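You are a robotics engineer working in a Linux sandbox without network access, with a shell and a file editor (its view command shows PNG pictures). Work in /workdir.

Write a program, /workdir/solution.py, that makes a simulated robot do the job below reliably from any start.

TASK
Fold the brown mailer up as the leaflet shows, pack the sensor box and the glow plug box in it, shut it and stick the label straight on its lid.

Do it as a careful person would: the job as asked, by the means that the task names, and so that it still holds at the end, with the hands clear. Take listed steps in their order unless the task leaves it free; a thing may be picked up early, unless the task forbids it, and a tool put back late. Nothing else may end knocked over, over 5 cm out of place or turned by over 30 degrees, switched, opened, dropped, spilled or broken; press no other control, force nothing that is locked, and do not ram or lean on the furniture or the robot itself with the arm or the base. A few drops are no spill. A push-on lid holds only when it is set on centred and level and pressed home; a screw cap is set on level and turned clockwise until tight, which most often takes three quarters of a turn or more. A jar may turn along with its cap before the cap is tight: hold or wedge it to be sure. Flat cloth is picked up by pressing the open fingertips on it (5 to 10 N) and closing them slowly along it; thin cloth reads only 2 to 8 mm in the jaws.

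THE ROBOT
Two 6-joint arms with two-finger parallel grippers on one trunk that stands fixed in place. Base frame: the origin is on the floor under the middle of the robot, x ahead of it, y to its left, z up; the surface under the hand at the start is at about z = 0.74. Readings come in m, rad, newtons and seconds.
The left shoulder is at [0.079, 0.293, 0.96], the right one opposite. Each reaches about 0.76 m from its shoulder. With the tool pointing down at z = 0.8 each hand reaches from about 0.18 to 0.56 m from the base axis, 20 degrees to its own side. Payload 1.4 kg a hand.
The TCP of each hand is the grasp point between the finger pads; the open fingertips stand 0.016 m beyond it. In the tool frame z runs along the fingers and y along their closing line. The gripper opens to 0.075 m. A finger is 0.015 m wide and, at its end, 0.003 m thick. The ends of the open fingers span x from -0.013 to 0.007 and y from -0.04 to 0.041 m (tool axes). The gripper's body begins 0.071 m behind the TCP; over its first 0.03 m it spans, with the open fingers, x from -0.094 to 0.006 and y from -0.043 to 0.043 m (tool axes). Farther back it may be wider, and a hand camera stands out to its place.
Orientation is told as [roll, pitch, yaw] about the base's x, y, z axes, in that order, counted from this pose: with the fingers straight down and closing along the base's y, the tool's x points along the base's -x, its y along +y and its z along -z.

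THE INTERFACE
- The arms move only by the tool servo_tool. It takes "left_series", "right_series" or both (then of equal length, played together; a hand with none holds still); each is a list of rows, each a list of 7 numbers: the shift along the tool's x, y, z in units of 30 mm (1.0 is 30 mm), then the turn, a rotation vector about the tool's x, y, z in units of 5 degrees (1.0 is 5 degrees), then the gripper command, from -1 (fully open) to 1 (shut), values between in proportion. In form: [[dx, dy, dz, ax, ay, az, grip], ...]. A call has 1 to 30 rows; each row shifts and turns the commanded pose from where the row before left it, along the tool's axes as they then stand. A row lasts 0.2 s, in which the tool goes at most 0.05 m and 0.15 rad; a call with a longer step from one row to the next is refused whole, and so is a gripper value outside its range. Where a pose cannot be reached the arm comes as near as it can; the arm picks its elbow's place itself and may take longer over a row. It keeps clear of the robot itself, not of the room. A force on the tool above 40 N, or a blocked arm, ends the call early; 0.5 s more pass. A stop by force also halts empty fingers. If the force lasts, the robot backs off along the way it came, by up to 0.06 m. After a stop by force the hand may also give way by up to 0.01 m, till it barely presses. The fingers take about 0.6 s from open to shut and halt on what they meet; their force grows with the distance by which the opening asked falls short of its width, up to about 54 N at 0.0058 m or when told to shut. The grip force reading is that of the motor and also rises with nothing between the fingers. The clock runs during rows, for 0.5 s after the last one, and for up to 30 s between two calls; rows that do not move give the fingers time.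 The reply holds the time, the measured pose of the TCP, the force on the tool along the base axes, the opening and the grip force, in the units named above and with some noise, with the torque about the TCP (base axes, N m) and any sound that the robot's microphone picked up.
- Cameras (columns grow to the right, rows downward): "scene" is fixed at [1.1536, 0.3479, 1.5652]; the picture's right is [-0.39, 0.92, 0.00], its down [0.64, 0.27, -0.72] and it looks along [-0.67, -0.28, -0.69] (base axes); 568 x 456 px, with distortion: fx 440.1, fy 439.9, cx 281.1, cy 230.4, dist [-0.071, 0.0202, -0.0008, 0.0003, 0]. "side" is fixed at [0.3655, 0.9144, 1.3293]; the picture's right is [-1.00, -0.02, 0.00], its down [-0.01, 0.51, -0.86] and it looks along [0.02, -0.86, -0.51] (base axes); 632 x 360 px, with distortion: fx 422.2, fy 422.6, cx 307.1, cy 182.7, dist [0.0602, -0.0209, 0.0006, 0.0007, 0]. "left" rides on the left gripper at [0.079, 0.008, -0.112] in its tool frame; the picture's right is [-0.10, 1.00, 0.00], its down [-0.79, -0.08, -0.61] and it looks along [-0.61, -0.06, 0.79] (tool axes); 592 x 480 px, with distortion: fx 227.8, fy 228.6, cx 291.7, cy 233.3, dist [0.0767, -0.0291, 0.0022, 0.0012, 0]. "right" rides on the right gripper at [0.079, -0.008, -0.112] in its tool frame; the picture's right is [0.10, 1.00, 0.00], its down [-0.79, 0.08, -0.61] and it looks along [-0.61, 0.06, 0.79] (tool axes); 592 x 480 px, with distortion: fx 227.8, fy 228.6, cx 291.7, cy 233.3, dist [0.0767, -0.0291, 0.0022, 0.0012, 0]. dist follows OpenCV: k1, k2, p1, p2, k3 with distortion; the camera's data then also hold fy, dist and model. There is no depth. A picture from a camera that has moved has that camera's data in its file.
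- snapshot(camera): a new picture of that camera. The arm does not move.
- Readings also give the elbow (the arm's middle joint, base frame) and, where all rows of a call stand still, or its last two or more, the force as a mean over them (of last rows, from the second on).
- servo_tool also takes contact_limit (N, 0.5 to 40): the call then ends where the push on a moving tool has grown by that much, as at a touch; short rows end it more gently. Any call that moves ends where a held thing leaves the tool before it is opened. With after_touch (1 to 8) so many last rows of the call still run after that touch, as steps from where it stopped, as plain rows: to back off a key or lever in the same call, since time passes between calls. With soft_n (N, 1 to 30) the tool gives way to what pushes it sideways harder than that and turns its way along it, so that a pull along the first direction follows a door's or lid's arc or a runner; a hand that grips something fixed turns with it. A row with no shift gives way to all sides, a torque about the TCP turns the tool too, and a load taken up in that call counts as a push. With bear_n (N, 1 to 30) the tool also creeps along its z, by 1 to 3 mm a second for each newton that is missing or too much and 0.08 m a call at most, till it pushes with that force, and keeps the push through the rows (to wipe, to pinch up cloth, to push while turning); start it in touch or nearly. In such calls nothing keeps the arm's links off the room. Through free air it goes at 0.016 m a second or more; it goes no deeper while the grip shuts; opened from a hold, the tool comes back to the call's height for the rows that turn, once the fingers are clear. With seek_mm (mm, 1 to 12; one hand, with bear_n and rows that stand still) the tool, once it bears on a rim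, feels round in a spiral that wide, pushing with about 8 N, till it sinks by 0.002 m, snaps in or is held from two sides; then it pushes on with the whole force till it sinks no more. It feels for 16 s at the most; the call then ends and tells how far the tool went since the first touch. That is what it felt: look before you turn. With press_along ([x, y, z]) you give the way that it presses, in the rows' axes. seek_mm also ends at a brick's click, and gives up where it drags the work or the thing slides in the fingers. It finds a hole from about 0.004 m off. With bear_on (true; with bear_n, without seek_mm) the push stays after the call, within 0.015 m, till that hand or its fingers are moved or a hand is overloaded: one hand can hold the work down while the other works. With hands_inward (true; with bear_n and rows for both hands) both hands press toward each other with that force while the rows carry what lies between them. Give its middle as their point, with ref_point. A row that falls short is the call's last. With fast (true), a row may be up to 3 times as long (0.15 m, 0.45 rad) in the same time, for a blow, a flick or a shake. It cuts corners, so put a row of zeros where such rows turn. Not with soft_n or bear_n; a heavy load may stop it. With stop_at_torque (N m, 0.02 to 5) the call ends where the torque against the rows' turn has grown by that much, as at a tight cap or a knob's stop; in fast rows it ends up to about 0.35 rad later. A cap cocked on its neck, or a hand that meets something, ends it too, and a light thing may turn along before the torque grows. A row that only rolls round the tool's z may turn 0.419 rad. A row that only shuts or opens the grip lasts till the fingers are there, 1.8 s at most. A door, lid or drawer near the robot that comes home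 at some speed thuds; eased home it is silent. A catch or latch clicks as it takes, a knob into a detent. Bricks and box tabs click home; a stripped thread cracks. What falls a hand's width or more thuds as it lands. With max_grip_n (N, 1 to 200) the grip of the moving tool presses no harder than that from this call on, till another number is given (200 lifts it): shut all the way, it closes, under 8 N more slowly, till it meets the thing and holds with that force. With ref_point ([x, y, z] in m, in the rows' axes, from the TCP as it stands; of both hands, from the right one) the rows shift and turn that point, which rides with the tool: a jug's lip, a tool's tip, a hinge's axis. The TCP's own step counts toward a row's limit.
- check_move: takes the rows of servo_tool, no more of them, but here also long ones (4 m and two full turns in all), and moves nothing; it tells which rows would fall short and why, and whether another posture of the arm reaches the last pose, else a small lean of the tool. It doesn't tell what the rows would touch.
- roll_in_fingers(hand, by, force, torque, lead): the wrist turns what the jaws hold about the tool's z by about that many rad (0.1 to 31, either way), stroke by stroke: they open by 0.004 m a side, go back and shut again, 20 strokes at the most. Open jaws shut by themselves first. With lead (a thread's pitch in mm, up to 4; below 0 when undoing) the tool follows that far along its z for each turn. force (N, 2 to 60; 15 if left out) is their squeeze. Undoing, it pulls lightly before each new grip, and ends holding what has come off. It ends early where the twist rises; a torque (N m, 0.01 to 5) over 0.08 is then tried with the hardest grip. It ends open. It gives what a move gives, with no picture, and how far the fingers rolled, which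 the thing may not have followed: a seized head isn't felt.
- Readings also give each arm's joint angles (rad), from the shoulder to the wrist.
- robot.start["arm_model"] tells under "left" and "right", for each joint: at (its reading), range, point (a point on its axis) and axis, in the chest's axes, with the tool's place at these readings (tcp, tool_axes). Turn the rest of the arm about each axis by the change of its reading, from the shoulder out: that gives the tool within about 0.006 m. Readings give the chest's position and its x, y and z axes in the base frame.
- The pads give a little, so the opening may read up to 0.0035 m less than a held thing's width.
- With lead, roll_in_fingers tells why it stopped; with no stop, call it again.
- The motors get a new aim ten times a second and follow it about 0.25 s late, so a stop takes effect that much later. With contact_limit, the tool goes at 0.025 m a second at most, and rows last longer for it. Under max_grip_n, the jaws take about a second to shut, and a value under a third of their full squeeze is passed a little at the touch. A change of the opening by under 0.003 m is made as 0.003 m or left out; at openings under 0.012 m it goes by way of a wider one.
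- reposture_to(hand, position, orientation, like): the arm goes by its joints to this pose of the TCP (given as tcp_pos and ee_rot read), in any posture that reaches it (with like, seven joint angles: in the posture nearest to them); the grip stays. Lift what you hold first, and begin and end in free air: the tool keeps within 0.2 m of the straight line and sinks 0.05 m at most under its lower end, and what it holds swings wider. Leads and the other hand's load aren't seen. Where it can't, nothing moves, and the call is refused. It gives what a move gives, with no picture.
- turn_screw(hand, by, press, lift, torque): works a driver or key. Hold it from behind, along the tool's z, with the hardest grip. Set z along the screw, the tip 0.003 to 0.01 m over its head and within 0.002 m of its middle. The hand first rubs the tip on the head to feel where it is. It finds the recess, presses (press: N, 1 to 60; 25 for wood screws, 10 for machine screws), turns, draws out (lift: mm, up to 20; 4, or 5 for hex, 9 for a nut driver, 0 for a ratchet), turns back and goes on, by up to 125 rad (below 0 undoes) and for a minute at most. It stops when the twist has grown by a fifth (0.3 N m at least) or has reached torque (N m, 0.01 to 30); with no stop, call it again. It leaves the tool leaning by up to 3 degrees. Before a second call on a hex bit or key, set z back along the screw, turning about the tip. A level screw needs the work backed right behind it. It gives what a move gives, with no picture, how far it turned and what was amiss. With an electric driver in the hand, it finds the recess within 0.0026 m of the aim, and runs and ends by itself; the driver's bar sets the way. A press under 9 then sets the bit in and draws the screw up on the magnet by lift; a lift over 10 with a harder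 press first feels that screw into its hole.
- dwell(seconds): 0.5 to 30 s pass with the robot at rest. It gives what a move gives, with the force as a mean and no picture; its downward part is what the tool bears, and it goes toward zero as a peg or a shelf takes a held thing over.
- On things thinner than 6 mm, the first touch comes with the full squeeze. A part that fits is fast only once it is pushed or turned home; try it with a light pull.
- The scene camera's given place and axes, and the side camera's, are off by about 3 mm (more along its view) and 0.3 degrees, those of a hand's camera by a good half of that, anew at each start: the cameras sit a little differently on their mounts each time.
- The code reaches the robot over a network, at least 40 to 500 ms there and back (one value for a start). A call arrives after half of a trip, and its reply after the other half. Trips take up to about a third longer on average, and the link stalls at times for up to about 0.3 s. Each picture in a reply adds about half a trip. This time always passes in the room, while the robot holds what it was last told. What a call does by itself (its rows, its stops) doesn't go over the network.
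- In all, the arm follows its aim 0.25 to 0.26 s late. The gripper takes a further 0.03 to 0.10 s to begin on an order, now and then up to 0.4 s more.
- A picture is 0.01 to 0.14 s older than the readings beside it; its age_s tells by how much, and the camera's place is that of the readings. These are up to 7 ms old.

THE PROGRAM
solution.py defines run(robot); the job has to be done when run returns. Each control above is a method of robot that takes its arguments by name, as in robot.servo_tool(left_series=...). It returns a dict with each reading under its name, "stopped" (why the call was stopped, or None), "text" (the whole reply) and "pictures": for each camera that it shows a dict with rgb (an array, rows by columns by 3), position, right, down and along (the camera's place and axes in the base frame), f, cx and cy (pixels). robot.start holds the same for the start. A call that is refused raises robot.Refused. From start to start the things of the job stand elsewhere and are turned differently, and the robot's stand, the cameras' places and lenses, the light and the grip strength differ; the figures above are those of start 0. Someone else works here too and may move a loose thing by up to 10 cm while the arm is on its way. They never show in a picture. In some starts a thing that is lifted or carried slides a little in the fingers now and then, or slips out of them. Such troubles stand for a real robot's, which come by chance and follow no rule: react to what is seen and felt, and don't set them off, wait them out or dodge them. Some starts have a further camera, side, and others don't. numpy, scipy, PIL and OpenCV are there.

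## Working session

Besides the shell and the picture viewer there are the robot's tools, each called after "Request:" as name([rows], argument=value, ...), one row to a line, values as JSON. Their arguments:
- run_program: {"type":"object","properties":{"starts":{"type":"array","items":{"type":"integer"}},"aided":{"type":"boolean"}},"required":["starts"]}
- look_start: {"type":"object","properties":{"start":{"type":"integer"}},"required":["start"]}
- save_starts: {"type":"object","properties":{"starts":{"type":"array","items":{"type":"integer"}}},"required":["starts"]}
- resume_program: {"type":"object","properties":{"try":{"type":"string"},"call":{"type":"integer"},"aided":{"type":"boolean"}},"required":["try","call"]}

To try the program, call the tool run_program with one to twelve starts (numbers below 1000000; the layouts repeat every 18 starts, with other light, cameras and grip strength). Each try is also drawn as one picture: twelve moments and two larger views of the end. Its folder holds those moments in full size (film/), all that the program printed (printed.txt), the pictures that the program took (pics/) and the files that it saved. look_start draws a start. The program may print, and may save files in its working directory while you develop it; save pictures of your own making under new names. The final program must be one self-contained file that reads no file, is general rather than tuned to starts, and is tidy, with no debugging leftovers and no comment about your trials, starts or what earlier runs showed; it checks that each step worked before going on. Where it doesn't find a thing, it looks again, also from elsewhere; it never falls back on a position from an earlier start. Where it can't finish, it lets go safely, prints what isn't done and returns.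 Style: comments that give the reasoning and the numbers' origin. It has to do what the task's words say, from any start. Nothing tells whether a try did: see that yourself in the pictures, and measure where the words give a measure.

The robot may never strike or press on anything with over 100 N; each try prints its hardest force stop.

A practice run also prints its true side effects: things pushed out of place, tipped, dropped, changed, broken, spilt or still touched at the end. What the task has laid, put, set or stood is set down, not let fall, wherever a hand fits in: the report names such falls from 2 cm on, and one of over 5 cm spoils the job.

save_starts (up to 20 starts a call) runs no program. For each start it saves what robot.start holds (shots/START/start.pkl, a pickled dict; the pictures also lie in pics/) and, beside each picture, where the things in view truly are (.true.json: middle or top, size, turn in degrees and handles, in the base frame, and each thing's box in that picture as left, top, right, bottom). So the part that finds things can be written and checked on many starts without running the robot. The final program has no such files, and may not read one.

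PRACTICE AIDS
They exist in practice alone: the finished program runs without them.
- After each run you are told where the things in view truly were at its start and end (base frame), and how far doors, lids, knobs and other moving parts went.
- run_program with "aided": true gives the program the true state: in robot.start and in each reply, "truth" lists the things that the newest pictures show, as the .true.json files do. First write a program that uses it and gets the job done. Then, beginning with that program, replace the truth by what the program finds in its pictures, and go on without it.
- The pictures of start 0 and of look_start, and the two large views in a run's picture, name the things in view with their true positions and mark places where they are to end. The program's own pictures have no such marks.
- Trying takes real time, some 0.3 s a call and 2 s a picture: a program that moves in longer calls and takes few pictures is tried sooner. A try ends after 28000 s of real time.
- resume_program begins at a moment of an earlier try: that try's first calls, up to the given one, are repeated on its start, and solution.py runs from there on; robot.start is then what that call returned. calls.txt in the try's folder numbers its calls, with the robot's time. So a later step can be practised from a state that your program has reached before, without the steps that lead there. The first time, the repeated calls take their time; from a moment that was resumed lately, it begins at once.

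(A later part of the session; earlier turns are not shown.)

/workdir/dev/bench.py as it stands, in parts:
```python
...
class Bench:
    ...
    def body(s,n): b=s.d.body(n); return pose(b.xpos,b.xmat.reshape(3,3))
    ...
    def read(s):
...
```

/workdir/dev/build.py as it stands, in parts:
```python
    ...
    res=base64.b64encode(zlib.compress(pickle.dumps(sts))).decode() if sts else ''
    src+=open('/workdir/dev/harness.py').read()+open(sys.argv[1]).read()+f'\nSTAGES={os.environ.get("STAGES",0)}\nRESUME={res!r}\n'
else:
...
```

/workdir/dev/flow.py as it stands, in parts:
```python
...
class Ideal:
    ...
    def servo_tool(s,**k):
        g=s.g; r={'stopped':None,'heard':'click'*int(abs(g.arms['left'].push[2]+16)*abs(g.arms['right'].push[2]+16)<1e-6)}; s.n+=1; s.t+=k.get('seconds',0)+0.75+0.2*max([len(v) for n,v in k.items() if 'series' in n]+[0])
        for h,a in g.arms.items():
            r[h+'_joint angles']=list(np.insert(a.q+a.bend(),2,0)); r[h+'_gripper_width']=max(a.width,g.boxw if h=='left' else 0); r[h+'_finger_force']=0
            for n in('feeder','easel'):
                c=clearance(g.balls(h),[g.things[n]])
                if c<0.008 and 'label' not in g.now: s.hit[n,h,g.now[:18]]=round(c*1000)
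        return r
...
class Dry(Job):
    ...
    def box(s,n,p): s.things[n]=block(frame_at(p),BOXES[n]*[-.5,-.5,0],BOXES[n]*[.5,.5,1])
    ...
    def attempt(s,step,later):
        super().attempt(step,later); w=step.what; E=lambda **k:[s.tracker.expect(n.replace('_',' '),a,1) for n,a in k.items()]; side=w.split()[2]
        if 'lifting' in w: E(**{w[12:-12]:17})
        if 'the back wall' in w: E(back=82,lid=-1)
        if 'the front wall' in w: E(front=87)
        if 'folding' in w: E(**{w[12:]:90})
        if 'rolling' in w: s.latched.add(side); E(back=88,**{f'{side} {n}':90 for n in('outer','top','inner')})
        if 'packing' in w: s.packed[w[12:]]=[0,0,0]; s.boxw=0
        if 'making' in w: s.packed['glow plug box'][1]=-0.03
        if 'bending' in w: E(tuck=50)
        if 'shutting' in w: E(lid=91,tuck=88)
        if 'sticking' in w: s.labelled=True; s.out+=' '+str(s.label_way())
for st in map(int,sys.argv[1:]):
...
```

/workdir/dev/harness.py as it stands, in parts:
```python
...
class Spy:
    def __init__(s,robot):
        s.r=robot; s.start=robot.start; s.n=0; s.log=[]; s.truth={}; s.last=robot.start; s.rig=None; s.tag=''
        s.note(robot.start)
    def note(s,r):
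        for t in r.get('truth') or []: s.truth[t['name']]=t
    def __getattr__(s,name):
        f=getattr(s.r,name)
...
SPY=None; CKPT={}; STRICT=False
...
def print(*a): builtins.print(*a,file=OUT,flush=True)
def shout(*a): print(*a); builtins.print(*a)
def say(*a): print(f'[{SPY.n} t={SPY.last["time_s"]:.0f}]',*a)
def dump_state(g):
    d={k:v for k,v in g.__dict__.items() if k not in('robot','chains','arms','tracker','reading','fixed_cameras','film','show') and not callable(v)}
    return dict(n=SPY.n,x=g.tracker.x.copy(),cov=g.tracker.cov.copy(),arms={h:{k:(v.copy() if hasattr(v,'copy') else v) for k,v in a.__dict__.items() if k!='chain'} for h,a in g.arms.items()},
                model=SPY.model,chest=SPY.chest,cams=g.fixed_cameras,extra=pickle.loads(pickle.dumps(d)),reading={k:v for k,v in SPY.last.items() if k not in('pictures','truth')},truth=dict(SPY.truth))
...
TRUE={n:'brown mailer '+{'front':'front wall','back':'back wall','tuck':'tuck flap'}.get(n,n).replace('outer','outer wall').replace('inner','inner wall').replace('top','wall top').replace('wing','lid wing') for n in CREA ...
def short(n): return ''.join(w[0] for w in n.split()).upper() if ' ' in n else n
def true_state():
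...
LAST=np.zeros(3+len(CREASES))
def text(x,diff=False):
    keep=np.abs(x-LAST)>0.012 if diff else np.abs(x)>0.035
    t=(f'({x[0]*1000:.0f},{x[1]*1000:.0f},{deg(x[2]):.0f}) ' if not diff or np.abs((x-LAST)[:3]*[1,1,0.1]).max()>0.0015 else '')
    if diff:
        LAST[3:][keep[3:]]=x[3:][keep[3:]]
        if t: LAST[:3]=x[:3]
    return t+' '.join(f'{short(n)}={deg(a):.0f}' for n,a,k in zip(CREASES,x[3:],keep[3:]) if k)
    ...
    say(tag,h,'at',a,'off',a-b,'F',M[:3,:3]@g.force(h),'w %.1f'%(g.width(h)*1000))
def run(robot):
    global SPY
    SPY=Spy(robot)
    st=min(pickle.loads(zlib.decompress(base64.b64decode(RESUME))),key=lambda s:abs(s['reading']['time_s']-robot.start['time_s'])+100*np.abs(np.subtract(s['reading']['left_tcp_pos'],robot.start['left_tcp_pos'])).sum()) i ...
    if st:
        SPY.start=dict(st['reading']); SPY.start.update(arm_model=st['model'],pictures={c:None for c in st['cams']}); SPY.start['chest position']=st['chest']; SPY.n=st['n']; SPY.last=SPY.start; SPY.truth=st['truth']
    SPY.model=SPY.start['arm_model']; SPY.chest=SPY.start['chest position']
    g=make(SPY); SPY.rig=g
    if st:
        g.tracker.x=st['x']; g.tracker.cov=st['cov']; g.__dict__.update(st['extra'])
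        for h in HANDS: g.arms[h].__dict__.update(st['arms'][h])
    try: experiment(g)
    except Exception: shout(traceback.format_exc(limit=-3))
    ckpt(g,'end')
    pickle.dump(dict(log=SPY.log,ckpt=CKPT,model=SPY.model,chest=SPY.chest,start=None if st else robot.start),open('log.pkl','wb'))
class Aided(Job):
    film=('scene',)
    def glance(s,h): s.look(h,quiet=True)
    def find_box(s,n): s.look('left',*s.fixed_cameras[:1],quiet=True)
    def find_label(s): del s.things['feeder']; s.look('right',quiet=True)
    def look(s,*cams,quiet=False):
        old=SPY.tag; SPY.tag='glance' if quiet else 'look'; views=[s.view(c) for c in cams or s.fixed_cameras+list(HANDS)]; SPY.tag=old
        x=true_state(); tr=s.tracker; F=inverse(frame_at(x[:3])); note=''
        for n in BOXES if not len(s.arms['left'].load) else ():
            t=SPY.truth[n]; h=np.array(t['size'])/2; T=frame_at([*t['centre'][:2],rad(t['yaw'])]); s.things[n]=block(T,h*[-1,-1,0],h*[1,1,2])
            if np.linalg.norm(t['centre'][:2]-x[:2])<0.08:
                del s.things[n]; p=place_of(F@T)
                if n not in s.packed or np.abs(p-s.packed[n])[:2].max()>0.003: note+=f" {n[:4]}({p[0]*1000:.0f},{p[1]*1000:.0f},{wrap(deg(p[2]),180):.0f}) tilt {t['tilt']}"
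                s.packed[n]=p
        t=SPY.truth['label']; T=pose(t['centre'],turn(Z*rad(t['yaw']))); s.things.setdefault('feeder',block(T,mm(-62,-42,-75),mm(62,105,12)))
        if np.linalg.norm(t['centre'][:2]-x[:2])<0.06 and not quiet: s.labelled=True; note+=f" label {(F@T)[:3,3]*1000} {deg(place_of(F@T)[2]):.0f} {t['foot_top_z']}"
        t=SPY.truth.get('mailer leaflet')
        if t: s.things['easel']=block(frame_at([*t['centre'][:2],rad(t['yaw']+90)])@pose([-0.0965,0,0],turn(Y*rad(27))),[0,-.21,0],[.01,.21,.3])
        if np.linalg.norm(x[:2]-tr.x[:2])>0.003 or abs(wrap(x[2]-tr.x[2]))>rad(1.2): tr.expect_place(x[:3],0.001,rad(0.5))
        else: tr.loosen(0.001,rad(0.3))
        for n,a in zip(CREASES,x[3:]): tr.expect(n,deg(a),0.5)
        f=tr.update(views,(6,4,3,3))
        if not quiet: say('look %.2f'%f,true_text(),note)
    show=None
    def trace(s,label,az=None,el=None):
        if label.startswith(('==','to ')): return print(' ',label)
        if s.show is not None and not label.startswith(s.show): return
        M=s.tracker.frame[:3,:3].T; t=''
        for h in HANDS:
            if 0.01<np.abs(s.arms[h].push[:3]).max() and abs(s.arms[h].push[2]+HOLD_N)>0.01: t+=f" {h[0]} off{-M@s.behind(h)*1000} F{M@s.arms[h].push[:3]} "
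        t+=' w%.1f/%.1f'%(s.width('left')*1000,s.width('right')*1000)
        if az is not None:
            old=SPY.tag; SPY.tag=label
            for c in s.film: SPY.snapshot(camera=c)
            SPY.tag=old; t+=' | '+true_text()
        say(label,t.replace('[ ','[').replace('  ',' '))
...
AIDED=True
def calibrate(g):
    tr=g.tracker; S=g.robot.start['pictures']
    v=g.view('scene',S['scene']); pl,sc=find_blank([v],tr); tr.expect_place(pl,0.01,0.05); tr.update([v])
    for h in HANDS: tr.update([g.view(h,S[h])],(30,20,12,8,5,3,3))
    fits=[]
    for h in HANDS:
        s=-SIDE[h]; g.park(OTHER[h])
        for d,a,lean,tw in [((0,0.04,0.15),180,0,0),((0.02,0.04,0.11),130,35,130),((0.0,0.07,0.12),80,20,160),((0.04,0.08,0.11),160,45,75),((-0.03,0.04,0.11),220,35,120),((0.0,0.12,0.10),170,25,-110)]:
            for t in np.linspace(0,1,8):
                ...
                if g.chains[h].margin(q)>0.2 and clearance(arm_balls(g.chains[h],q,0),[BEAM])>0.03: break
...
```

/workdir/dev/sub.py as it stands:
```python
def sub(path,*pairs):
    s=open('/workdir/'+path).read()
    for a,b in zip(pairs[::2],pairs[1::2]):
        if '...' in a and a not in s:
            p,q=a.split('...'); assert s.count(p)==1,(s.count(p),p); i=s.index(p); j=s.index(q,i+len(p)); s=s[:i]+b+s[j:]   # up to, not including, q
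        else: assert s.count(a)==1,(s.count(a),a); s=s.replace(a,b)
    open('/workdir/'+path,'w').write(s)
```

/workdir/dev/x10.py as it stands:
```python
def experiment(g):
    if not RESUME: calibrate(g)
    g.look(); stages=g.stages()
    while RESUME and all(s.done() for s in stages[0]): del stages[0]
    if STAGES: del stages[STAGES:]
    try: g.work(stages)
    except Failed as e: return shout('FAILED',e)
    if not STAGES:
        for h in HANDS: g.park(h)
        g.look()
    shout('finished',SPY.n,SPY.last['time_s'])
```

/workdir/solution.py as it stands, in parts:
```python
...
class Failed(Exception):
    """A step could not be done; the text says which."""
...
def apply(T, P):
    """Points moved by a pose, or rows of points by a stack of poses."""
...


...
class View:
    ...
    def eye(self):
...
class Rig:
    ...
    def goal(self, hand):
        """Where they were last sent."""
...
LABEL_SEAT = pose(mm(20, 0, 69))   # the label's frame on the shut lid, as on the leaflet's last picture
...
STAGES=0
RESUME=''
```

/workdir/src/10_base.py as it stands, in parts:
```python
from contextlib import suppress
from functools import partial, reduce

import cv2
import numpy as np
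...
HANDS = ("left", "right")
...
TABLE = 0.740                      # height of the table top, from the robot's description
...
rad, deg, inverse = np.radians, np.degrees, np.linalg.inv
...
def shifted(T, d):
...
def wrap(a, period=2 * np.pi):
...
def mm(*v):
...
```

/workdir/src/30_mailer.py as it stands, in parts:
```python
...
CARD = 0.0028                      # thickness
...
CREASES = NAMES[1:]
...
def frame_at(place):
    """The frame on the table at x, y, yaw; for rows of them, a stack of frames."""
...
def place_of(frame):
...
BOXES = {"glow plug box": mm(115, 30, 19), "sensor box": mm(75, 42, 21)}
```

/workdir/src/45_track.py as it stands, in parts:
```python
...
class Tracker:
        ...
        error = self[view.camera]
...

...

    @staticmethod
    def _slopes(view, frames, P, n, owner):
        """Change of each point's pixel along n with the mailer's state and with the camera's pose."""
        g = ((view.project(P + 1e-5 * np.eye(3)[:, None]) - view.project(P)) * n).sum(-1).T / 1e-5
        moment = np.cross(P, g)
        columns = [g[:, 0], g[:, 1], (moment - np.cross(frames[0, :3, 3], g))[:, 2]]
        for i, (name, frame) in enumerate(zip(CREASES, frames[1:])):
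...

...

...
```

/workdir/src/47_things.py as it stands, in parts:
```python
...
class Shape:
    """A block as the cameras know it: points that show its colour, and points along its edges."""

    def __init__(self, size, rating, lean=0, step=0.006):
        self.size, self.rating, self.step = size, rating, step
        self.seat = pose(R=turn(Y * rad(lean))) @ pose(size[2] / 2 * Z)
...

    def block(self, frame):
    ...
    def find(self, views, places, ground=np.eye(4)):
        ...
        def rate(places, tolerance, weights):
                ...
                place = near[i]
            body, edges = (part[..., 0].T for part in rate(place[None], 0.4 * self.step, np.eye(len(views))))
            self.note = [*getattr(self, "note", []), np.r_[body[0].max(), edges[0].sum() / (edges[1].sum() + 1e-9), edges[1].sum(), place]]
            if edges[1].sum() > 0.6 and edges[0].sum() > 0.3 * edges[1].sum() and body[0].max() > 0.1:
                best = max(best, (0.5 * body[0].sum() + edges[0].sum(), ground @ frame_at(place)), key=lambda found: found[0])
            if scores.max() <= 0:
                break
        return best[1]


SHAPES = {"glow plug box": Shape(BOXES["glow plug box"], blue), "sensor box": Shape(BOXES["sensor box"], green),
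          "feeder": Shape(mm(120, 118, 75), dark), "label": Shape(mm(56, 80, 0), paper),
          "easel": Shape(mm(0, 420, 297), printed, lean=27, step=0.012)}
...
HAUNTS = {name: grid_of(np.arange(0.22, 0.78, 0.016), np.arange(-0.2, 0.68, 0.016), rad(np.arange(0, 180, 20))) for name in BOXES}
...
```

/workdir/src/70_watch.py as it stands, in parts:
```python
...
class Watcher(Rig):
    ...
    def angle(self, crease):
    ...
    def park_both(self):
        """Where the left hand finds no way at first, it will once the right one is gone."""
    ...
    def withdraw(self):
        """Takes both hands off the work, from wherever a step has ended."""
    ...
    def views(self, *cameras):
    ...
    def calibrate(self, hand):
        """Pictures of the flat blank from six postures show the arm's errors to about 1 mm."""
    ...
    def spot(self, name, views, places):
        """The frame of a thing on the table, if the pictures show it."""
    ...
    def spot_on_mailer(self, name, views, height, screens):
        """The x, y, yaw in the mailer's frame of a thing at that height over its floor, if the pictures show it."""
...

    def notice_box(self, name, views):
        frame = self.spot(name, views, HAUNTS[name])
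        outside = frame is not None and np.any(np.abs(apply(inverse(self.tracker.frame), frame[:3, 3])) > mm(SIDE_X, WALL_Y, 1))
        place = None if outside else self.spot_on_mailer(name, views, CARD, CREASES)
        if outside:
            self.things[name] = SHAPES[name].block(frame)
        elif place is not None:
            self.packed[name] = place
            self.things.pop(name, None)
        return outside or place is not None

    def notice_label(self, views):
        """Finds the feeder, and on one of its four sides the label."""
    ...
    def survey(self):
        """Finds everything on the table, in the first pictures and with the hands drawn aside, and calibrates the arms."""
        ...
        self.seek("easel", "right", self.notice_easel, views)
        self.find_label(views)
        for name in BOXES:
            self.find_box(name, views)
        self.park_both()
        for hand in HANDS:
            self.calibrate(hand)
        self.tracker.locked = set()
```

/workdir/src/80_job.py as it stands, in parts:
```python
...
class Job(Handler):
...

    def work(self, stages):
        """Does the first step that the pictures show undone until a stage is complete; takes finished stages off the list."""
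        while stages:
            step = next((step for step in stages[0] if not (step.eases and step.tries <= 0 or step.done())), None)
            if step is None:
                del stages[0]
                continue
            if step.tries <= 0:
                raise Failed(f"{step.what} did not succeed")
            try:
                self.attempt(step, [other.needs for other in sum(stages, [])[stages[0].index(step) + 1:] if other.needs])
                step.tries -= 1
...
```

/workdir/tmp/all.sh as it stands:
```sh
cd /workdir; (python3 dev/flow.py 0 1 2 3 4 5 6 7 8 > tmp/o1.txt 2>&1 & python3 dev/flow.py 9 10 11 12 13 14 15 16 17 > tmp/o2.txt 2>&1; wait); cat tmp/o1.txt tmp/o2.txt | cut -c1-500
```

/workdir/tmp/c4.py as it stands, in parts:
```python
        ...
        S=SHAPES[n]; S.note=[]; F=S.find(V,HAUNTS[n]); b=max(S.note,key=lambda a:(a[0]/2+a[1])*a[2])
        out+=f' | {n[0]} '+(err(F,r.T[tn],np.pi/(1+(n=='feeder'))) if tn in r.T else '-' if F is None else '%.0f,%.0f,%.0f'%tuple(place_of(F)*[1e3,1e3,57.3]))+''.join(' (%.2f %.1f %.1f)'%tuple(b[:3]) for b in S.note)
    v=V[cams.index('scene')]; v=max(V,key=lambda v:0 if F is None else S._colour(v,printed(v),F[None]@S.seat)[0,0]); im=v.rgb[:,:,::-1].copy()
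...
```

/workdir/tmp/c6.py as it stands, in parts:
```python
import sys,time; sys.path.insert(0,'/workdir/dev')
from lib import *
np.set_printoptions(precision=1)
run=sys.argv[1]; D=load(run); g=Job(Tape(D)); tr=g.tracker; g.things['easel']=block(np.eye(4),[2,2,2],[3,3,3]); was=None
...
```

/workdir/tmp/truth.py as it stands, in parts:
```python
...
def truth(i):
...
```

View /workdir/tmp/a.png

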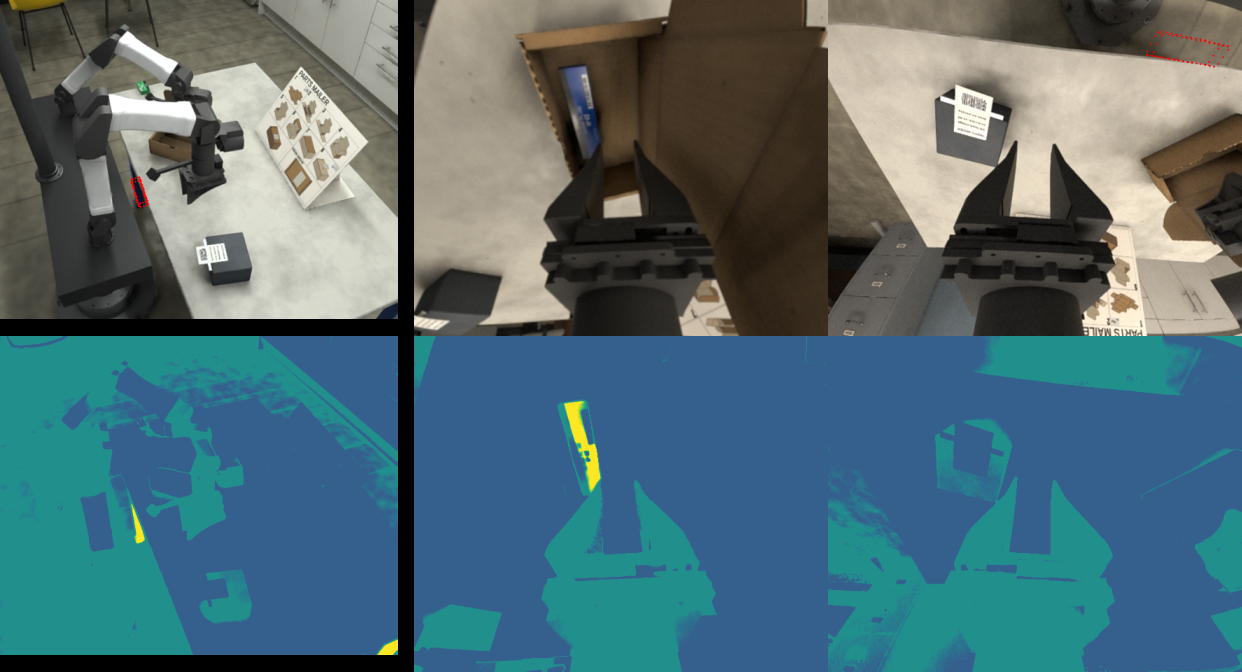

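```bash
cd /workdir && cat > tmp/e.py <<'EOF'
import sys; sys.path.insert(0,'/workdir/dev')
from sub import sub
sub('src/47_things.py',
'''            body, edges = (part[..., 0].T...            if scores.max() <= 0:'''.replace('[..., 0].T','[') ,
'''            body, edges = (part[..., 0].T for part in rate(place[None], 0.4 * self.step, np.eye(len(views))))
            match, seen = 0.5 * body[0] + edges[0], edges[1]
            self.note = [*getattr(self, "note", []), np.r_[body[0].max(), match.sum() / (seen.sum() + 1e-9), (match / (seen + 1e-9))[seen > 0.8].min(initial=9), seen.sum(), place]]
            # One camera has to see its colour, and none that has a free view may deny it.
            if seen.sum() > 0.5 and match.sum() > self.least * seen.sum() and body[0].max() > 0.1 and np.all(match[seen > 0.8] > self.least / 3):
                best = max(best, (match.sum(), ground @ frame_at(place)), key=lambda found: found[0])
''',
'def __init__(self, size, rating, lean=0, step=0.006):','def __init__(self, size, rating, least=0.55, lean=0, step=0.006):',
'self.size, self.rating, self.step = size, rating, step','self.size, self.rating, self.least, self.step = size, rating, least, step',
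'Shape(mm(56, 80, 0), paper)','Shape(mm(56, 80, 0), paper, 0.9)')
sub('src/70_watch.py',
'''    def notice_box(self, name, views):...    def notice_label''',
'''    def notice_box(self, name, views):
        place = self.spot_on_mailer(name, views, CARD, CREASES) if self.angle("left outer") > 60 else None
        if place is not None:
            self.packed[name] = place
            self.things.pop(name, None)
            return True
        frame = self.spot(name, views, HAUNTS[name])
        if frame is not None:
            self.things[name] = SHAPES[name].block(frame)
        return frame is not None

''')
EOF
python3 tmp/e.py; sed -i "s/(%.2f %.1f %.1f)'%tuple(b\[:3\]) for b in S.note)/(%.2f %.2f %.2f)'%tuple(b[:3]) for b in [max(S.note,key=lambda b:b[1]*b[3])])/" tmp/c4.py; sed -i 's/precision=1/precision=2/' tmp/c6.py
export OMP_NUM_THREADS=1 OPENBLAS_NUM_THREADS=1; (python3 tmp/c6.py 060_start2 500 > tmp/o1.txt 2>&1 & python3 tmp/c6.py 060_start7 600 > tmp/o2.txt 2>&1; wait); cat tmp/o1.txt tmp/o2.txt | sed 's/array//g; s/  */ /g'; (python3 tmp/c4.py no 0 1 2 3 4 5 6 7 8 > tmp/o1.txt 2>&1 & python3 tmp/c4.py side 9 10 11 12 13 14 15 16 17 > tmp/o2.txt 2>&1; wait); cat tmp/o1.txt tmp/o2.txt
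```

```text
549 slr g out/out -106,-595,-5 1.3s s MISS/out 0,0,0 1.4s
575 slr g out/out -2,2,0 1.1s s out/out -3,-2,1 1.4s
578 ls g out/out -1,-2,-0 0.8s s out/out -2,-2,-0 0.9s
604 slr g in/in 1,-1,-0 0.4s s out/out -3,-2,1 1.3s
617 slr g in/in 0,0,0 0.4s s out/out -3,-1,-3 1.4s
620 ls g out/in -172,-141,-52 0.8s s out/out -1,-3,-0 0.9s
642 slr g in/in 1,-0,-2 0.4s s in/in 0,0,2 0.5s
662 slr g out/in -116,-232,-10 1.2s s in/in -0,1,3 0.5s
830 slr onlid None true [484.62 88.44 2. ] [([-0.32, -0.1 , -0.33])] feeder True [0.12 2.41 0.85] [([1. , 1.32, 1.32])]
834 l onlid None true [484.62 88.44 2. ] [([0. , 0.84, 9. ])] feeder False [0.12 2.41 0.85] [([0.2 , 1.07, 9. ])]
836 r onlid None true [484.62 88.44 2. ] [([0.51, 0.33, 9. ])] feeder False [0.12 2.41 0.85] [([0., 0., 9.])]
845 slr onlid None true [ 349.6 -282.85 -47. ] [([-0.04, -0.36, -0.54])] feeder True [1.42 2.09 0.85] [([1. , 1.31, 1.28])]
847 r onlid None true [ 349.6 -282.85 -47. ] [([0., 0., 9.])] feeder True [ 0.78 1.33 -0.56] [([0.8 , 1.69, 9. ])]
858 r onlid None true [20.61 16.25 -1. ] [([0.38, 0.19, 0.19])] feeder False [ 335.65 -292.96 -46.57] [([0., 0., 9.])]
862 l onlid [23.4 3.4 0.94] true [21.11 6.26 -1. ] [([0.84, 1.06, 1.06])] feeder False [ 334.98 -282.98 -46.57] [([0.02, 0.59, 9. ])]
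872 r onlid [21.6 1.4 -0. ] true [21.36 1.27 -1. ] [([1. , 1.34, 1.34])] feeder False [ 334.64 -277.99 -46.57] [([0., 0., 9.])]
891 slr onlid [21.6 2. -0.94] true [21.36 1.27 -1. ] [([1. , 1.3 , 1.23])] feeder False [ 334.64 -277.99 -46.57] [([0.66, 0.08, 0.08])]
896 slr onlid [21. 2. -0.] true [21.36 1.27 -1. ] [([1. , 1.3 , 1.22])] feeder False [ 334.64 -277.99 -46.57] [([0.7 , 0.14, 0.05])]
655 slr g out/out 2,-3,0 1.2s s out/out -2,1,1 1.4s
680 slr g out/out 2,-3,-0 1.2s s out/out -1,-2,-1 1.4s
683 ls g out/out 0,-2,-0 0.8s s out/out -2,-3,-0 0.9s
707 slr g in/in 2,-0,0 0.4s s out/out -1,1,0 1.5s
719 slr g in/in 2,-1,-1 0.5s s out/out -0,1,1 1.5s
722 ls g MISS/in 0,0,0 0.8s s out/out -0,-2,-0 0.9s
746 slr g in/in 3,-1,-0 0.4s s in/in 1,-1,3 0.6s
766 slr g in/in 1,2,2 0.5s s in/in 0,1,2 0.5s
892 slr g MISS/in 0,0,0 1.3s s MISS/in 0,0,0 1.4s
915 slr g in/in 1,2,0 0.4s s in/in 0,1,0 0.6s
1015 slr onlid None true [220.31 141.5 -11. ] [([ 0.35, -0.1 , -0.27])] feeder True [-0.09 0.83 -0.3 ] [([1. , 1.28, 1.34])]
1019 r onlid None true [220.31 141.5 -11. ] [([0. , 0.99, 9. ])] feeder True [ 0.96 -0. 0.4 ] [([1. , 1.61, 1.61])]
1030 r onlid None true [22.08 10.66 -0. ] [([-1. , 0.05, 0.05])] feeder False [199.18 130.66 -10.6 ] [([0., 0., 9.])]
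1035 l onlid [27.4 4.8 1.41] true [23.77 7.99 -1. ] [([0.8 , 1.11, 1.11])] feeder True [ 170.74 160.04 -101.01] [([0.94, 0.97, 0.97])]
1046 r onlid [24.6 2.8 0. ] true [24.01 2.9 -1. ] [([0.98, 1.38, 1.38])] feeder False [ 170.42 165.13 -101.01] [([0.14, 0.56, 0.56])]
1066 slr onlid [23.4 3.2 -0.7] true [24.01 2.9 -1. ] [([1. , 1.34, 1.32])] feeder False [ 170.42 165.13 -101.01] [([ 0.73, 0.42, -0.02])]
1071 slr onlid [23.4 3.4 -0.94] true [24.01 2.9 -1. ] [([1. , 1.29, 1.27])] feeder False [ 170.42 165.13 -101.01] [([0.33, 0.41, 0. ])]
0 -3,-2,-0 | g -3,-2,1 (0.92 0.93 0.72) | s -2,0,-1 (0.89 1.20 1.21) | f -0,-4,-3 (0.49 0.73 0.49) | e 746,-72,-19 (0.84 0.92 0.92) 4s
1 8,-2,1 | g 6,1,1 (0.71 1.03 0.86) | s 4,-2,-1 (0.82 1.11 1.00) | f 14,3,-4 (0.66 0.74 0.50) | e 790,-0,-2 (0.54 1.03 1.07) 4s
2 -1,2,0 | g -2,6,-1 (0.72 1.12 1.24) | s -4,4,0 (0.68 1.08 1.08) | f 0,-1,1 (0.15 0.66 0.63) | e 734,-138,-5 (0.32 0.83 0.83) 4s
3 6,-7,-0 | g 3,-6,2 (0.77 1.20 1.11) | s 5,-4,2 (0.97 1.17 1.19) | f 3,21,0 (0.71 0.59 9.00) | e 753,63,0 (0.64 1.12 1.18) 4s
4 2,-7,-1 | g 4,-5,1 (0.78 1.03 0.92) | s 6,-5,0 (0.48 0.82 0.65) | f -5,-4,-4 (0.15 0.57 0.71) | e 763,141,-3 (0.39 0.88 0.91) 4s
5 2,2,-0 | g 2,2,1 (0.75 1.17 1.17) | s 1,3,-1 (0.75 1.34 1.25) | f 2,2,-1 (0.34 0.88 0.87) | e 711,23,3 (0.55 0.97 1.07) 4s
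6 4,7,1 | g 3,8,1 (0.87 1.20 1.18) | s - (0.96 0.69 0.13) | f -229,-8,-36 (0.87 0.56 1.05) | e 815,81,-1 (0.47 0.80 0.92) 4s
7 1,-2,1 | g -3,-1,1 (0.80 0.90 0.71) | s -1,-1,-2 (0.92 1.17 1.22) | f 3,-1,-2 (0.46 0.84 0.87) | e 707,57,3 (0.29 0.84 9.00) 4s
8 -1,1,0 | g -1,6,1 (0.52 0.98 1.02) | s -2,3,0 (0.89 1.25 1.23) | f -1,0,2 (0.32 0.95 0.77) | e 642,-110,0 (0.63 0.89 1.05) 4s
9 -5,0,-0 | g -5,1,1 (0.92 1.26 1.18) | s -4,1,-0 (0.91 1.19 1.13) | f -4,-1,0 (0.76 0.85 0.35) | e 630,91,12 (0.85 0.89 0.91) 5s
10 -3,-0,-0 | g -3,0,-1 (0.78 1.04 0.94) | s -5,1,1 (0.86 1.08 0.81) | f -5,-1,2 (0.71 1.01 0.96) | e 626,-5,9 (0.57 0.94 0.91) 5s
11 1,-4,0 | g 1,-2,0 (0.76 1.15 1.15) | s 1,-0,1 (0.73 1.11 1.14) | f -1,-5,0 (0.66 0.92 0.74) | e 698,63,4 (0.65 0.99 0.94) 5s
12 -4,-2,0 | g -1,-1,0 (0.93 1.06 0.98) | s -5,-1,1 (0.86 0.95 0.51) | f -5,-3,3 (0.85 1.05 1.07) | e 756,219,-3 (0.47 1.07 1.06) 5s
13 3,-5,-1 | g 3,-2,-3 (0.65 0.82 0.83) | s 2,-4,0 (0.82 1.08 0.96) | f 4,-4,4 (0.41 0.82 0.85) | e 756,-60,0 (0.78 0.90 0.76) 5s
14 -1,-6,0 | g -0,-2,1 (0.82 1.07 1.00) | s -1,-4,-0 (0.85 0.97 0.66) | f 3,-3,-2 (0.84 0.83 1.00) | e 682,219,1 (0.64 0.91 9.00) 5s
15 -0,0,-0 | g -0,0,1 (0.56 0.92 0.66) | s -0,0,2 (0.98 1.27 1.10) | f -2,-3,-2 (0.36 0.73 0.56) | e 707,57,4 (0.31 0.86 0.81) 5s
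16 7,0,-0 | g 6,1,-1 (0.66 0.98 0.73) | s 7,2,0 (0.87 1.14 1.06) | f 5,-4,-1 (0.46 0.75 0.54) | e 718,79,3 (0.21 0.80 0.79) 5s
17 -2,-3,0 | g -3,-2,1 (0.94 1.18 1.21) | s -3,-3,-0 (0.68 0.97 0.73) | f -3,-5,0 (0.74 0.99 0.83) | e 715,136,-0 (0.35 0.83 0.86) 5s
```

```bash
cd /workdir && cat > tmp/e.py <<'EOF'
import sys; sys.path.insert(0,'/workdir/dev')
from sub import sub
sub('src/47_things.py',
'''            # One camera has to see...                best = max(best''',
'''            # A single far picture is not enough, as something on the floor may look the same in it;
            # and no camera with a free view may show the place empty.
            if (seen.sum() > 0.5 and seen @ weights > 1.6 and body[0].max() > 0.1
                    and match.sum() > self.least * seen.sum() and np.all(match[seen > 0.8] > 0.08)):
''','least=0.55','least=0.62','Shape(mm(120, 118, 75), dark)','Shape(mm(120, 118, 75), dark, 0.5)')
sub('src/70_watch.py',
'''        self.find_label(views)
        for name in BOXES:
            self.find_box(name, views)
        self.park_both()
        for hand in HANDS:
            self.calibrate(hand)
''','''        self.notice_label(views)
        self.park_both()
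        for hand in HANDS:
            self.calibrate(hand)
        for view in views:
            self.tracker.place(view)
        self.find_label(views)
        for name in BOXES:
            self.find_box(name, views)
''')
open('/workdir/src/90_run.py','w').write('''

def run(robot):
    job = Job(robot)
    stages = job.stages()
    try:
        job.survey()
        job.work(stages)
    except (Failed, robot.Refused) as trouble:
        undone = [job.next_step(stages[0])] + [step for step in sum(stages[1:], []) if not step.eases]
        print(f"Stopping: {trouble}.")
        print("Not done: " + "; ".join(step.what for step in undone if step) + ".")
    finally:
        with suppress(robot.Refused):
            job.withdraw()
            job.park_both()
''')
sub('src/80_job.py',
'''            step = next((step for step in stages[0] if not (step.eases and step.tries <= 0 or step.done())), None)
            if step is None:
                del stages[0]
                continue
''','''            if not self.pending(stages[:1]):
                del stages[0]
                continue
            step, *later = self.pending(stages)
''',
'''[other.needs for other in sum(stages, [])[stages[0].index(step) + 1:] if other.needs]''','[other.needs for other in later if other.needs]',
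'''    def work(self, stages):''','''    @staticmethod
    def pending(stages):
        """The steps from the first undone one on."""
        return list(dropwhile(lambda step: step.eases and step.tries <= 0 or step.done(), sum(stages, [])))

    def work(self, stages):''')
sub('src/90_run.py',
'''        undone = [job.next_step(stages[0])] + [step for step in sum(stages[1:], []) if not step.eases]
''','','for step in undone if step)','for step in job.pending(stages) if not step.eases)')
sub('src/10_base.py','from functools import partial, reduce\n','from functools import partial, reduce\nfrom itertools import dropwhile\n')
sub('dev/harness.py','''class Aided(Job):...    show=None''','''class Aided(Job):
    """the real job, with the truth (if any) printed beside what it found"""
    film=()
    def wrong(s):
        if 'brown mailer' not in SPY.truth: return ''
        tr=s.tracker; x=true_state(); d=tr['mailer']-x; d[2]=wrap(d[2]); m=SPY.truth['brown mailer']
        t=' PLACE(%.0f,%.0f,%.1f)'%(d[0]*1e3,d[1]*1e3,deg(d[2])) if np.linalg.norm(d[:2])>0.007 or abs(d[2])>rad(1.8) else ''
        return t+''.join(f' !{short(c)}={tr.angle(c):.0f}({deg(a):.0f})' for c,a,b in zip(CREASES,x[3:],d[3:]) if abs(b)>rad(6) and c not in tr.locked and SPY.n-SPY.seen.get(TRUE[c],0)<5)+(f" TILT {m['tilt']}" if m['tilt'] else '')
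    def look(s):
        old=SPY.tag; SPY.tag='look'; v=super().look(); SPY.tag=old; say('look',*s.fits,text(s.tracker['mailer'],True),s.wrong()); s.fits=[]; return v
    def glance(s,h):
        old=SPY.tag; SPY.tag='glance'; n=SPY.n; super().glance(h); SPY.tag=old
        if SPY.n>n+1 or 'PLACE' in s.wrong(): say('glance',h,SPY.n-n,text(s.tracker['mailer'],True),s.wrong())
    def peer(s,h,target,*a):
        ok=super().peer(h,target,*a); say('PEER',h,target*1000,ok); return ok
    def find_box(s,n,views=None):
        SPY.tag='box'; super().find_box(n,views); t=SPY.truth.get(n); F=s.tracker.frame@shifted(frame_at(s.packed[n]),-TABLE*Z) if n in s.packed else inverse(s.things[n][0]); p=s.packed.get(n,place_of(F))
        say(n[:4],'in'*(n in s.packed),'(%.0f,%.0f,%.0f)'%(*p[:2]*1e3,deg(p[2])),'err (%.0f,%.0f,%.0f)'%(*(F[:2,3]-t['centre'][:2])*1e3,wrap(deg(place_of(F)[2])-t['yaw'],180)) if t else '')
    def find_label(s,views=None):
        SPY.tag='label'; super().find_label(views); t=SPY.truth.get('label'); p=place_of(inverse(s.things['feeder'][0]))
        say('label (%.0f,%.0f,%.0f)'%(*p[:2]*1e3,deg(p[2])),'err (%.0f,%.0f,%.0f)'%(*(p[:2]-t['centre'][:2])*1e3,wrap(deg(p[2])-t['yaw'],360)) if t else '')
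    def check_label(s): super().check_label(); shout('label on lid',None if s.label is None else s.label*[1e3,1e3,57.3])
    fits=[]
''',
'''        if label.startswith(('==','to ')): return print(' ',label)
''','''        if label.startswith(('==','to ')): return print(' ',label)
        if label.startswith(('look ','cal ')): s.fits=s.fits+[label.split(' ',1)[1].replace(' floor','')]; return
''',
"s.truth={}; s.last","s.truth={}; s.seen={}; s.last",
"s.truth[t['name']]=t\n","s.truth[t['name']]=t; s.seen[t['name']]=s.n\n",
"cov=g.tracker.cov.copy(),arms","cov=g.tracker.cov.copy(),locked=set(g.tracker.locked),arms",
"g.tracker.cov=st['cov'];","g.tracker.cov=st['cov']; g.tracker.locked=st['locked'];",
"'film','show')","'film','show','taken_at')",
"keep=np.abs(x-LAST)>0.012","keep=np.abs(x-LAST)>0.05",
".max()>0.0015",".max()>0.003")
open('/workdir/dev/x10.py','w').write('''def experiment(g):
    stages=g.stages()
    try:
        if RESUME:
            while not g.pending(stages[:1]): del stages[0]
        else: g.survey(); say('cal',*g.fits,text(g.tracker['mailer']),g.wrong(),'easel',place_of(inverse(g.things['easel'][0]))*[1e3,1e3,57.3]); g.fits=[]
        if STAGES: del stages[STAGES:]
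        g.work(stages)
    except Failed as e: shout('FAILED',e,[s.what for s in g.pending(stages)][:1])
    g.withdraw(); g.park_both(); shout('finished',SPY.n,SPY.last['time_s'])
''')
s=open('/workdir/dev/harness.py').read(); open('/workdir/dev/harness.py','w').write(s[:s.index('def calibrate(g)')])
EOF
python3 tmp/e.py; cat dev/reach.py | head -20; cat tmp/easel.pkl 2>/dev/null | head -c 10
```

```text
import sys; sys.path.insert(0,'/workdir/dev')
from bench import *
CH={h:Chain(MODEL[h],np.array(CHEST)) for h in HANDS}
def frames(P):
    P=np.array(P,float); T=np.zeros((len(P),4,4)); c,s=np.cos(rad(P[:,2])),np.sin(rad(P[:,2]))
    T[:,0,0]=T[:,1,1]=c; T[:,0,1]=-s; T[:,1,0]=s; T[:,2,2]=T[:,3,3]=1; T[:,:2,3]=P[:,:2]; T[:,2,3]=TABLE; return T
def judge(hand,aim,P):
    q=CH[hand].angles(frames(P)@aim.at); m=CH[hand].margin(q); qq=np.nan_to_num(q)
    slack=np.minimum(qq-CH[hand].range[:,0],CH[hand].range[:,1]-qq); m=np.where(m==-1,-1,np.minimum(m,(3.1-qq[:,2]-0.0)*9))
    return m,slack.argmin(1)+1,clearance(arm_balls(CH[hand],qq,aim.width or 0),[BEAM])
def table(needs,P):
    print(' '*14+' '.join('%3.0f,%3.0f,%4.0f'%(p[0]*100,p[1]*100,p[2]) for p in P))
    for name,hand,aim in needs:
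        m,j,c=judge(hand,aim,P); print('%-13s '%name+' '.join('   far      ' if a==-1 else ('%4.0f J%d '%(deg(a),b))+('B%3.0f'%(d*1000) if d<0.03 else '    ') for a,b,d in zip(m,j,c)))
def region(needs,yaws,xs=np.arange(0.46,0.27,-0.03),ys=np.arange(0.18,-0.13,-0.03)):
    rows=['']*len(xs)
    for yaw in yaws:
        P=[(x,y,yaw) for x in xs for y in ys]; sc=np.full(len(P),9.)
        for name,hand,aim in needs:
            m,j,c=judge(hand,aim,P); sc=np.minimum(sc,np.minimum(deg(m)/2,c*1000/4))
```

```bash
cd /workdir && cat > tmp/e.py <<'EOF'
import sys; sys.path.insert(0,'/workdir/dev')
from sub import sub
sub('src/70_watch.py',
'''        targets = [inverse(self.things...        raise Failed(f"the {name} is nowhere''',
'''        targets = [(inverse(self.things[name][0])[:3, 3], (50, 70))] if name in self.things else []
        if name in BOXES and self.angle("left outer") > 60:
            targets += [(self.tracker.frame[:3, 3], (78, 88))]
        targets += [(np.r_[(low + (high - low) * [x, y, 0])[:2], TABLE], (40, 55, 70)) for x in (0.3, 0.65) for y in (0.5, 0.8, 0.2)]
        for target, rises in targets:
            if self.peer(hand, target, range(90, 271, 30), rises, 0.3) and notice(self.views(hand)):
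                return
''')
sub('dev/flow.py',
'''    def find_box(s,n):...    def box(''','''    def find_box(s,n): pass
    def review(s):
        for n in BOXES:
            if n not in s.things and n not in s.packed: T=s.goal('left'); s.box(n,[*T[:2,3],0]); s.boxw=0
    def check_label(s):
        s.label=np.zeros(3); s.out+=' NOPEER-label'*(not s.peer("right", apply(s.tracker.frame, LABEL_SEAT[:3, 3]), range(90, 271, 30), (60, 78), 0.22))
''',
'''        if 'lifting' in w:...        if 'sticking' in w''','''        if 'lifting' in w: E(**{w[12:-12]:17})
        if 'packing' in w: s.packed[w[12:]]=[0,0,0]; s.boxw=0; s.out+=' NOPEER-box'*(not s.peer('left',s.tracker.frame[:3,3],range(90,271,30),(78,88),.3))
        if 'making' in w: s.packed['glow plug box']=[0,-0.03,0]
''',"s.labelled=True; ","")
EOF
python3 tmp/e.py; export OMP_NUM_THREADS=1 OPENBLAS_NUM_THREADS=1; sh tmp/all.sh; STAGES=1 python3 dev/build.py dev/x10.py; wc -l solution.py
```

```text
0 486 calls 848s cpu 35  taken -1 30 |lffe 387 0 -30 r1.30 |lffe 387 0 -30 r1.30 |llife 475 -20 -75 r1.30 |frbe 437 -20 -105 r1.30 |mrfsb 387 0 -65 r1.30 |bt 400 120 -85 r0.98 |sl 387 60 -105 r1.30 (0, 1)
1 473 calls 824s cpu 30  taken -1 10 |ltfe 387 20 -30 r1.30 |llife 500 20 -70 r1.30 |frfe 500 120 -110 r1.30 |pgpb 450 120 -50 r1.30 |bt 400 120 -85 r0.98 |sl 387 60 -105 r1.30 (30, 1)
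2 487 calls 849s cpu 33  taken 1 10 |lffe 387 0 -30 r1.30 |llife 475 -20 -75 r1.30 |frbe 425 60 -100 r1.30 |mrfsb 412 60 -60 r1.30 |bt 400 120 -85 r0.98 |sl 387 60 -105 r1.30 |slo 412 40 -65 r1.30 (30, -1)
3 492 calls 874s cpu 38 {('feeder', 'right', 'folding the right '): -10, ('feeder', 'right', 'folding the left w'): -10} |lffe 412 60 -25 r1.30 |rfw 400 100 -40 |llife 475 100 -70 r1.30 |frbe 425 140 -100 r1.16 |rrw 412 200 -105 r0.77 |pgpb 375 40 -75 r1.30 taken 1 30 |sl 375 40 -100 r1.30 |slo 387 20 -80 r1.30 (-30, 1)
4 511 calls 892s cpu 40  |lffe 375 40 -10 r1.30 |rbw 375 40 -10 r1.25 |lrife 500 20 -70 r1.30 |flbe 475 20 -70 r1.30 |frbe 425 140 -100 r1.16 |pgpb 375 40 -75 r1.30 |bt 400 120 -85 r0.98 |sl 387 60 -105 r1.30 |slo 412 40 -65 r1.30 (30, -1)
5 478 calls 844s cpu 33  |lffe 387 0 -30 r1.30 |llife 475 -20 -75 r1.30 |frbe 412 40 -105 r1.30 |mrfsb 400 20 -65 r1.30 |bt 400 120 -85 r0.98 |sl 387 60 -105 r1.30 |slo 412 40 -65 r1.30 (-30, 1)
6 522 calls 923s cpu 48  draw draw |lffe 387 40 -30 r1.30 |lffe 387 40 -30 r1.30 |rbw 387 20 -30 r1.30 |rfw 400 80 -35 r1.30 |llife 487 60 -70 r1.30 |frfe 500 120 -110 r1.30 |rrw 450 140 -110 r1.26 |pgpb 450 120 -50 r1.30 |bt 387 180 -90 r1.21 |flw 350 -60 -85 r1.30 |slo 412 -20 -60 r1.30 (0, -1)
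7 516 calls 916s cpu 44  |lffe 412 60 0 r1.22 |lffe 412 60 0 r1.22 |lffe 412 60 0 r1.22 |rbw 375 60 -35 r0.77 |lrife 350 140 -45 r1.30 |llife 475 100 -70 r1.14 |frfe 500 200 -110 r1.30 |rrw 437 160 -110 r0.84 |pgpb 412 140 -50 r1.30 |bt 350 180 -95 r0.87 |flw 350 -20 -80 r1.25 (0, 1)
8 502 calls 883s cpu 41  |lffe 375 -20 -25 r1.08 |lffe 375 -20 -25 r1.08 |llife 475 -20 -75 r1.30 |llife 475 -20 -75 r1.30 |frbe 425 60 -100 r1.30 |mrfsb 412 60 -60 r1.30 |bt 400 120 -85 r0.98 |sl 387 60 -105 r1.30 |slo 412 40 -55 r1.30 (0, -1)
9 485 calls 858s cpu 41  |lffe 387 20 -25 r1.30 |lffe 387 20 -25 r1.30 |lffe 387 20 -25 r1.30 |lrife 487 60 -70 r1.30 |frfe 500 100 -110 r1.30 |pgpb 437 80 -55 r1.30 taken -1 10 |bt 400 120 -85 r0.98 |sl 387 60 -105 r1.30 (0, 1)
10 493 calls 874s cpu 38  |lffe 387 0 -30 r1.30 |lffe 387 0 -30 r1.30 |llife 475 -20 -75 r1.30 |frbe 425 40 -100 r1.30 |mrfsb 400 20 -65 r1.30 |bt 400 120 -85 r0.98 |flw 350 -60 -85 r1.30 |slo 412 -20 -60 r1.30 (0, -1)
11 479 calls 851s cpu 39  |lffe 425 40 -25 r1.30 GAP-1 |lffe 425 40 -25 r1.30 GAP-4 |lffe 425 40 -25 r1.30 GAP-4 |lrife 500 20 -70 r1.30 |frbe 425 160 -100 r1.12 |pgpb 375 40 -75 r1.30 |sl 375 40 -100 r1.30 |slo 387 20 -80 r1.30 (-30, 1)
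12 497 calls 865s cpu 36  taken -1 30 |lffe 437 60 -20 r1.30 |lffe 437 60 -20 r1.30 |lrife 475 80 -70 r1.30 |frbe 425 120 -100 r1.19 |mrfsb 412 100 -55 r1.30 |bt 400 120 -85 r0.98 |sl 387 60 -105 r1.30 |slo 412 40 -55 r1.30 no no |slo 412 40 -55 r1.30 (0, -1)
13 474 calls 837s cpu 40  taken -1 30 |lffe 387 0 -30 r1.30 |lffe 387 0 -30 r1.30 |llife 475 -20 -75 r1.30 |frfe 500 80 -110 r1.30 |pgpb 375 40 -75 r1.30 |sl 375 40 -100 r1.30 |slo 387 20 -55 r1.30 (0, -1)
14 512 calls 916s cpu 46  |lffe 400 40 -5 r1.22 |lffe 400 40 -5 r1.22 |rbw 400 40 -5 r1.08 |rfw 400 120 -40 no no no no no |rfw 400 120 -40 |llife 487 60 -70 r1.29 |frfe 500 160 -110 r1.30 |rrw 412 200 -105 r0.62 |pgpb 412 180 -45 r1.30 |bt 350 200 -85 r1.19 |flw 350 -20 -80 r1.27 (0, 1)
15 502 calls 887s cpu 39  taken 1 20 |lffe 387 20 -35 r1.18 |lffe 387 20 -35 r1.18 |llife 500 20 -70 r1.30 |frfe 512 120 -115 r1.30 |rrw 475 160 -80 r0.99 |mrfsb 475 140 -45 r1.30 |bt 400 120 -85 r0.98 |sl 387 60 -105 r1.30 |slo 412 40 -65 r1.30 (30, -1)
16 488 calls 845s cpu 30  taken -1 20 |ltfe 387 0 -30 r1.30 |llife 475 -20 -75 r1.30 |frbe 425 80 -100 r1.29 |mrfsb 412 60 -60 r1.30 |bt 400 120 -85 r0.98 |sl 387 60 -105 r1.30 |slo 387 40 -75 r1.30 (-30, 1)
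17 492 calls 864s cpu 35  |lffe 387 0 -30 r1.30 |llife 475 -20 -75 r1.30 |frbe 425 80 -100 r1.29 |mrfsb 412 60 -60 r1.30 |bt 400 120 -85 r0.98 |sl 387 60 -105 r1.30 |slo 412 40 -65 r1.30 no no |slo 412 40 -65 r1.30 (30, -1)
resume []
2565 solution.py
```

```bash
cd /workdir && sed -i "s/s.hit\[n,h,g.now\[:18\]\]=round(c\*1000)/b=g.balls(h); k=n,h,''.join(w[0] for w in g.now.split()),'>'.join(f.name for f in traceback.extract_stack()[4:-2]),int(np.argmin(clearance((b[0][:,None],b[1][:,None]),[g.things[n]])))-len(b[1]); s.hit[k]=min(s.hit.get(k,9),round(c*1000))/" dev/flow.py && OMP_NUM_THREADS=1 python3 dev/flow.py 3 | cut -c1-700
```

```text
3 492 calls 874s cpu 38 {('feeder', 'right', 'ftrw', 'fold_wing>arrive>move>move_both', -14): 7, ('feeder', 'right', 'ftrw', 'fold_wing>drive>move>move_both', -14): -12, ('feeder', 'right', 'ftrw', 'fold_wing>move>move_both', -14): -10, ('feeder', 'right', 'ftlw', 'clamp>unclamp>release>move>move_both', -14): -10, ('feeder', 'right', 'ftlw', 'clamp>unclamp>release>grip', -14): -10} |lffe 412 60 -25 r1.30 |rfw 400 100 -40 |llife 475 100 -70 r1.30 |frbe 425 140 -100 r1.16 |rrw 412 200 -105 r0.77 |pgpb 375 40 -75 r1.30 taken 1 30 |sl 375 40 -100 r1.30 |slo 387 20 -80 r1.30 (-30, 1)
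```

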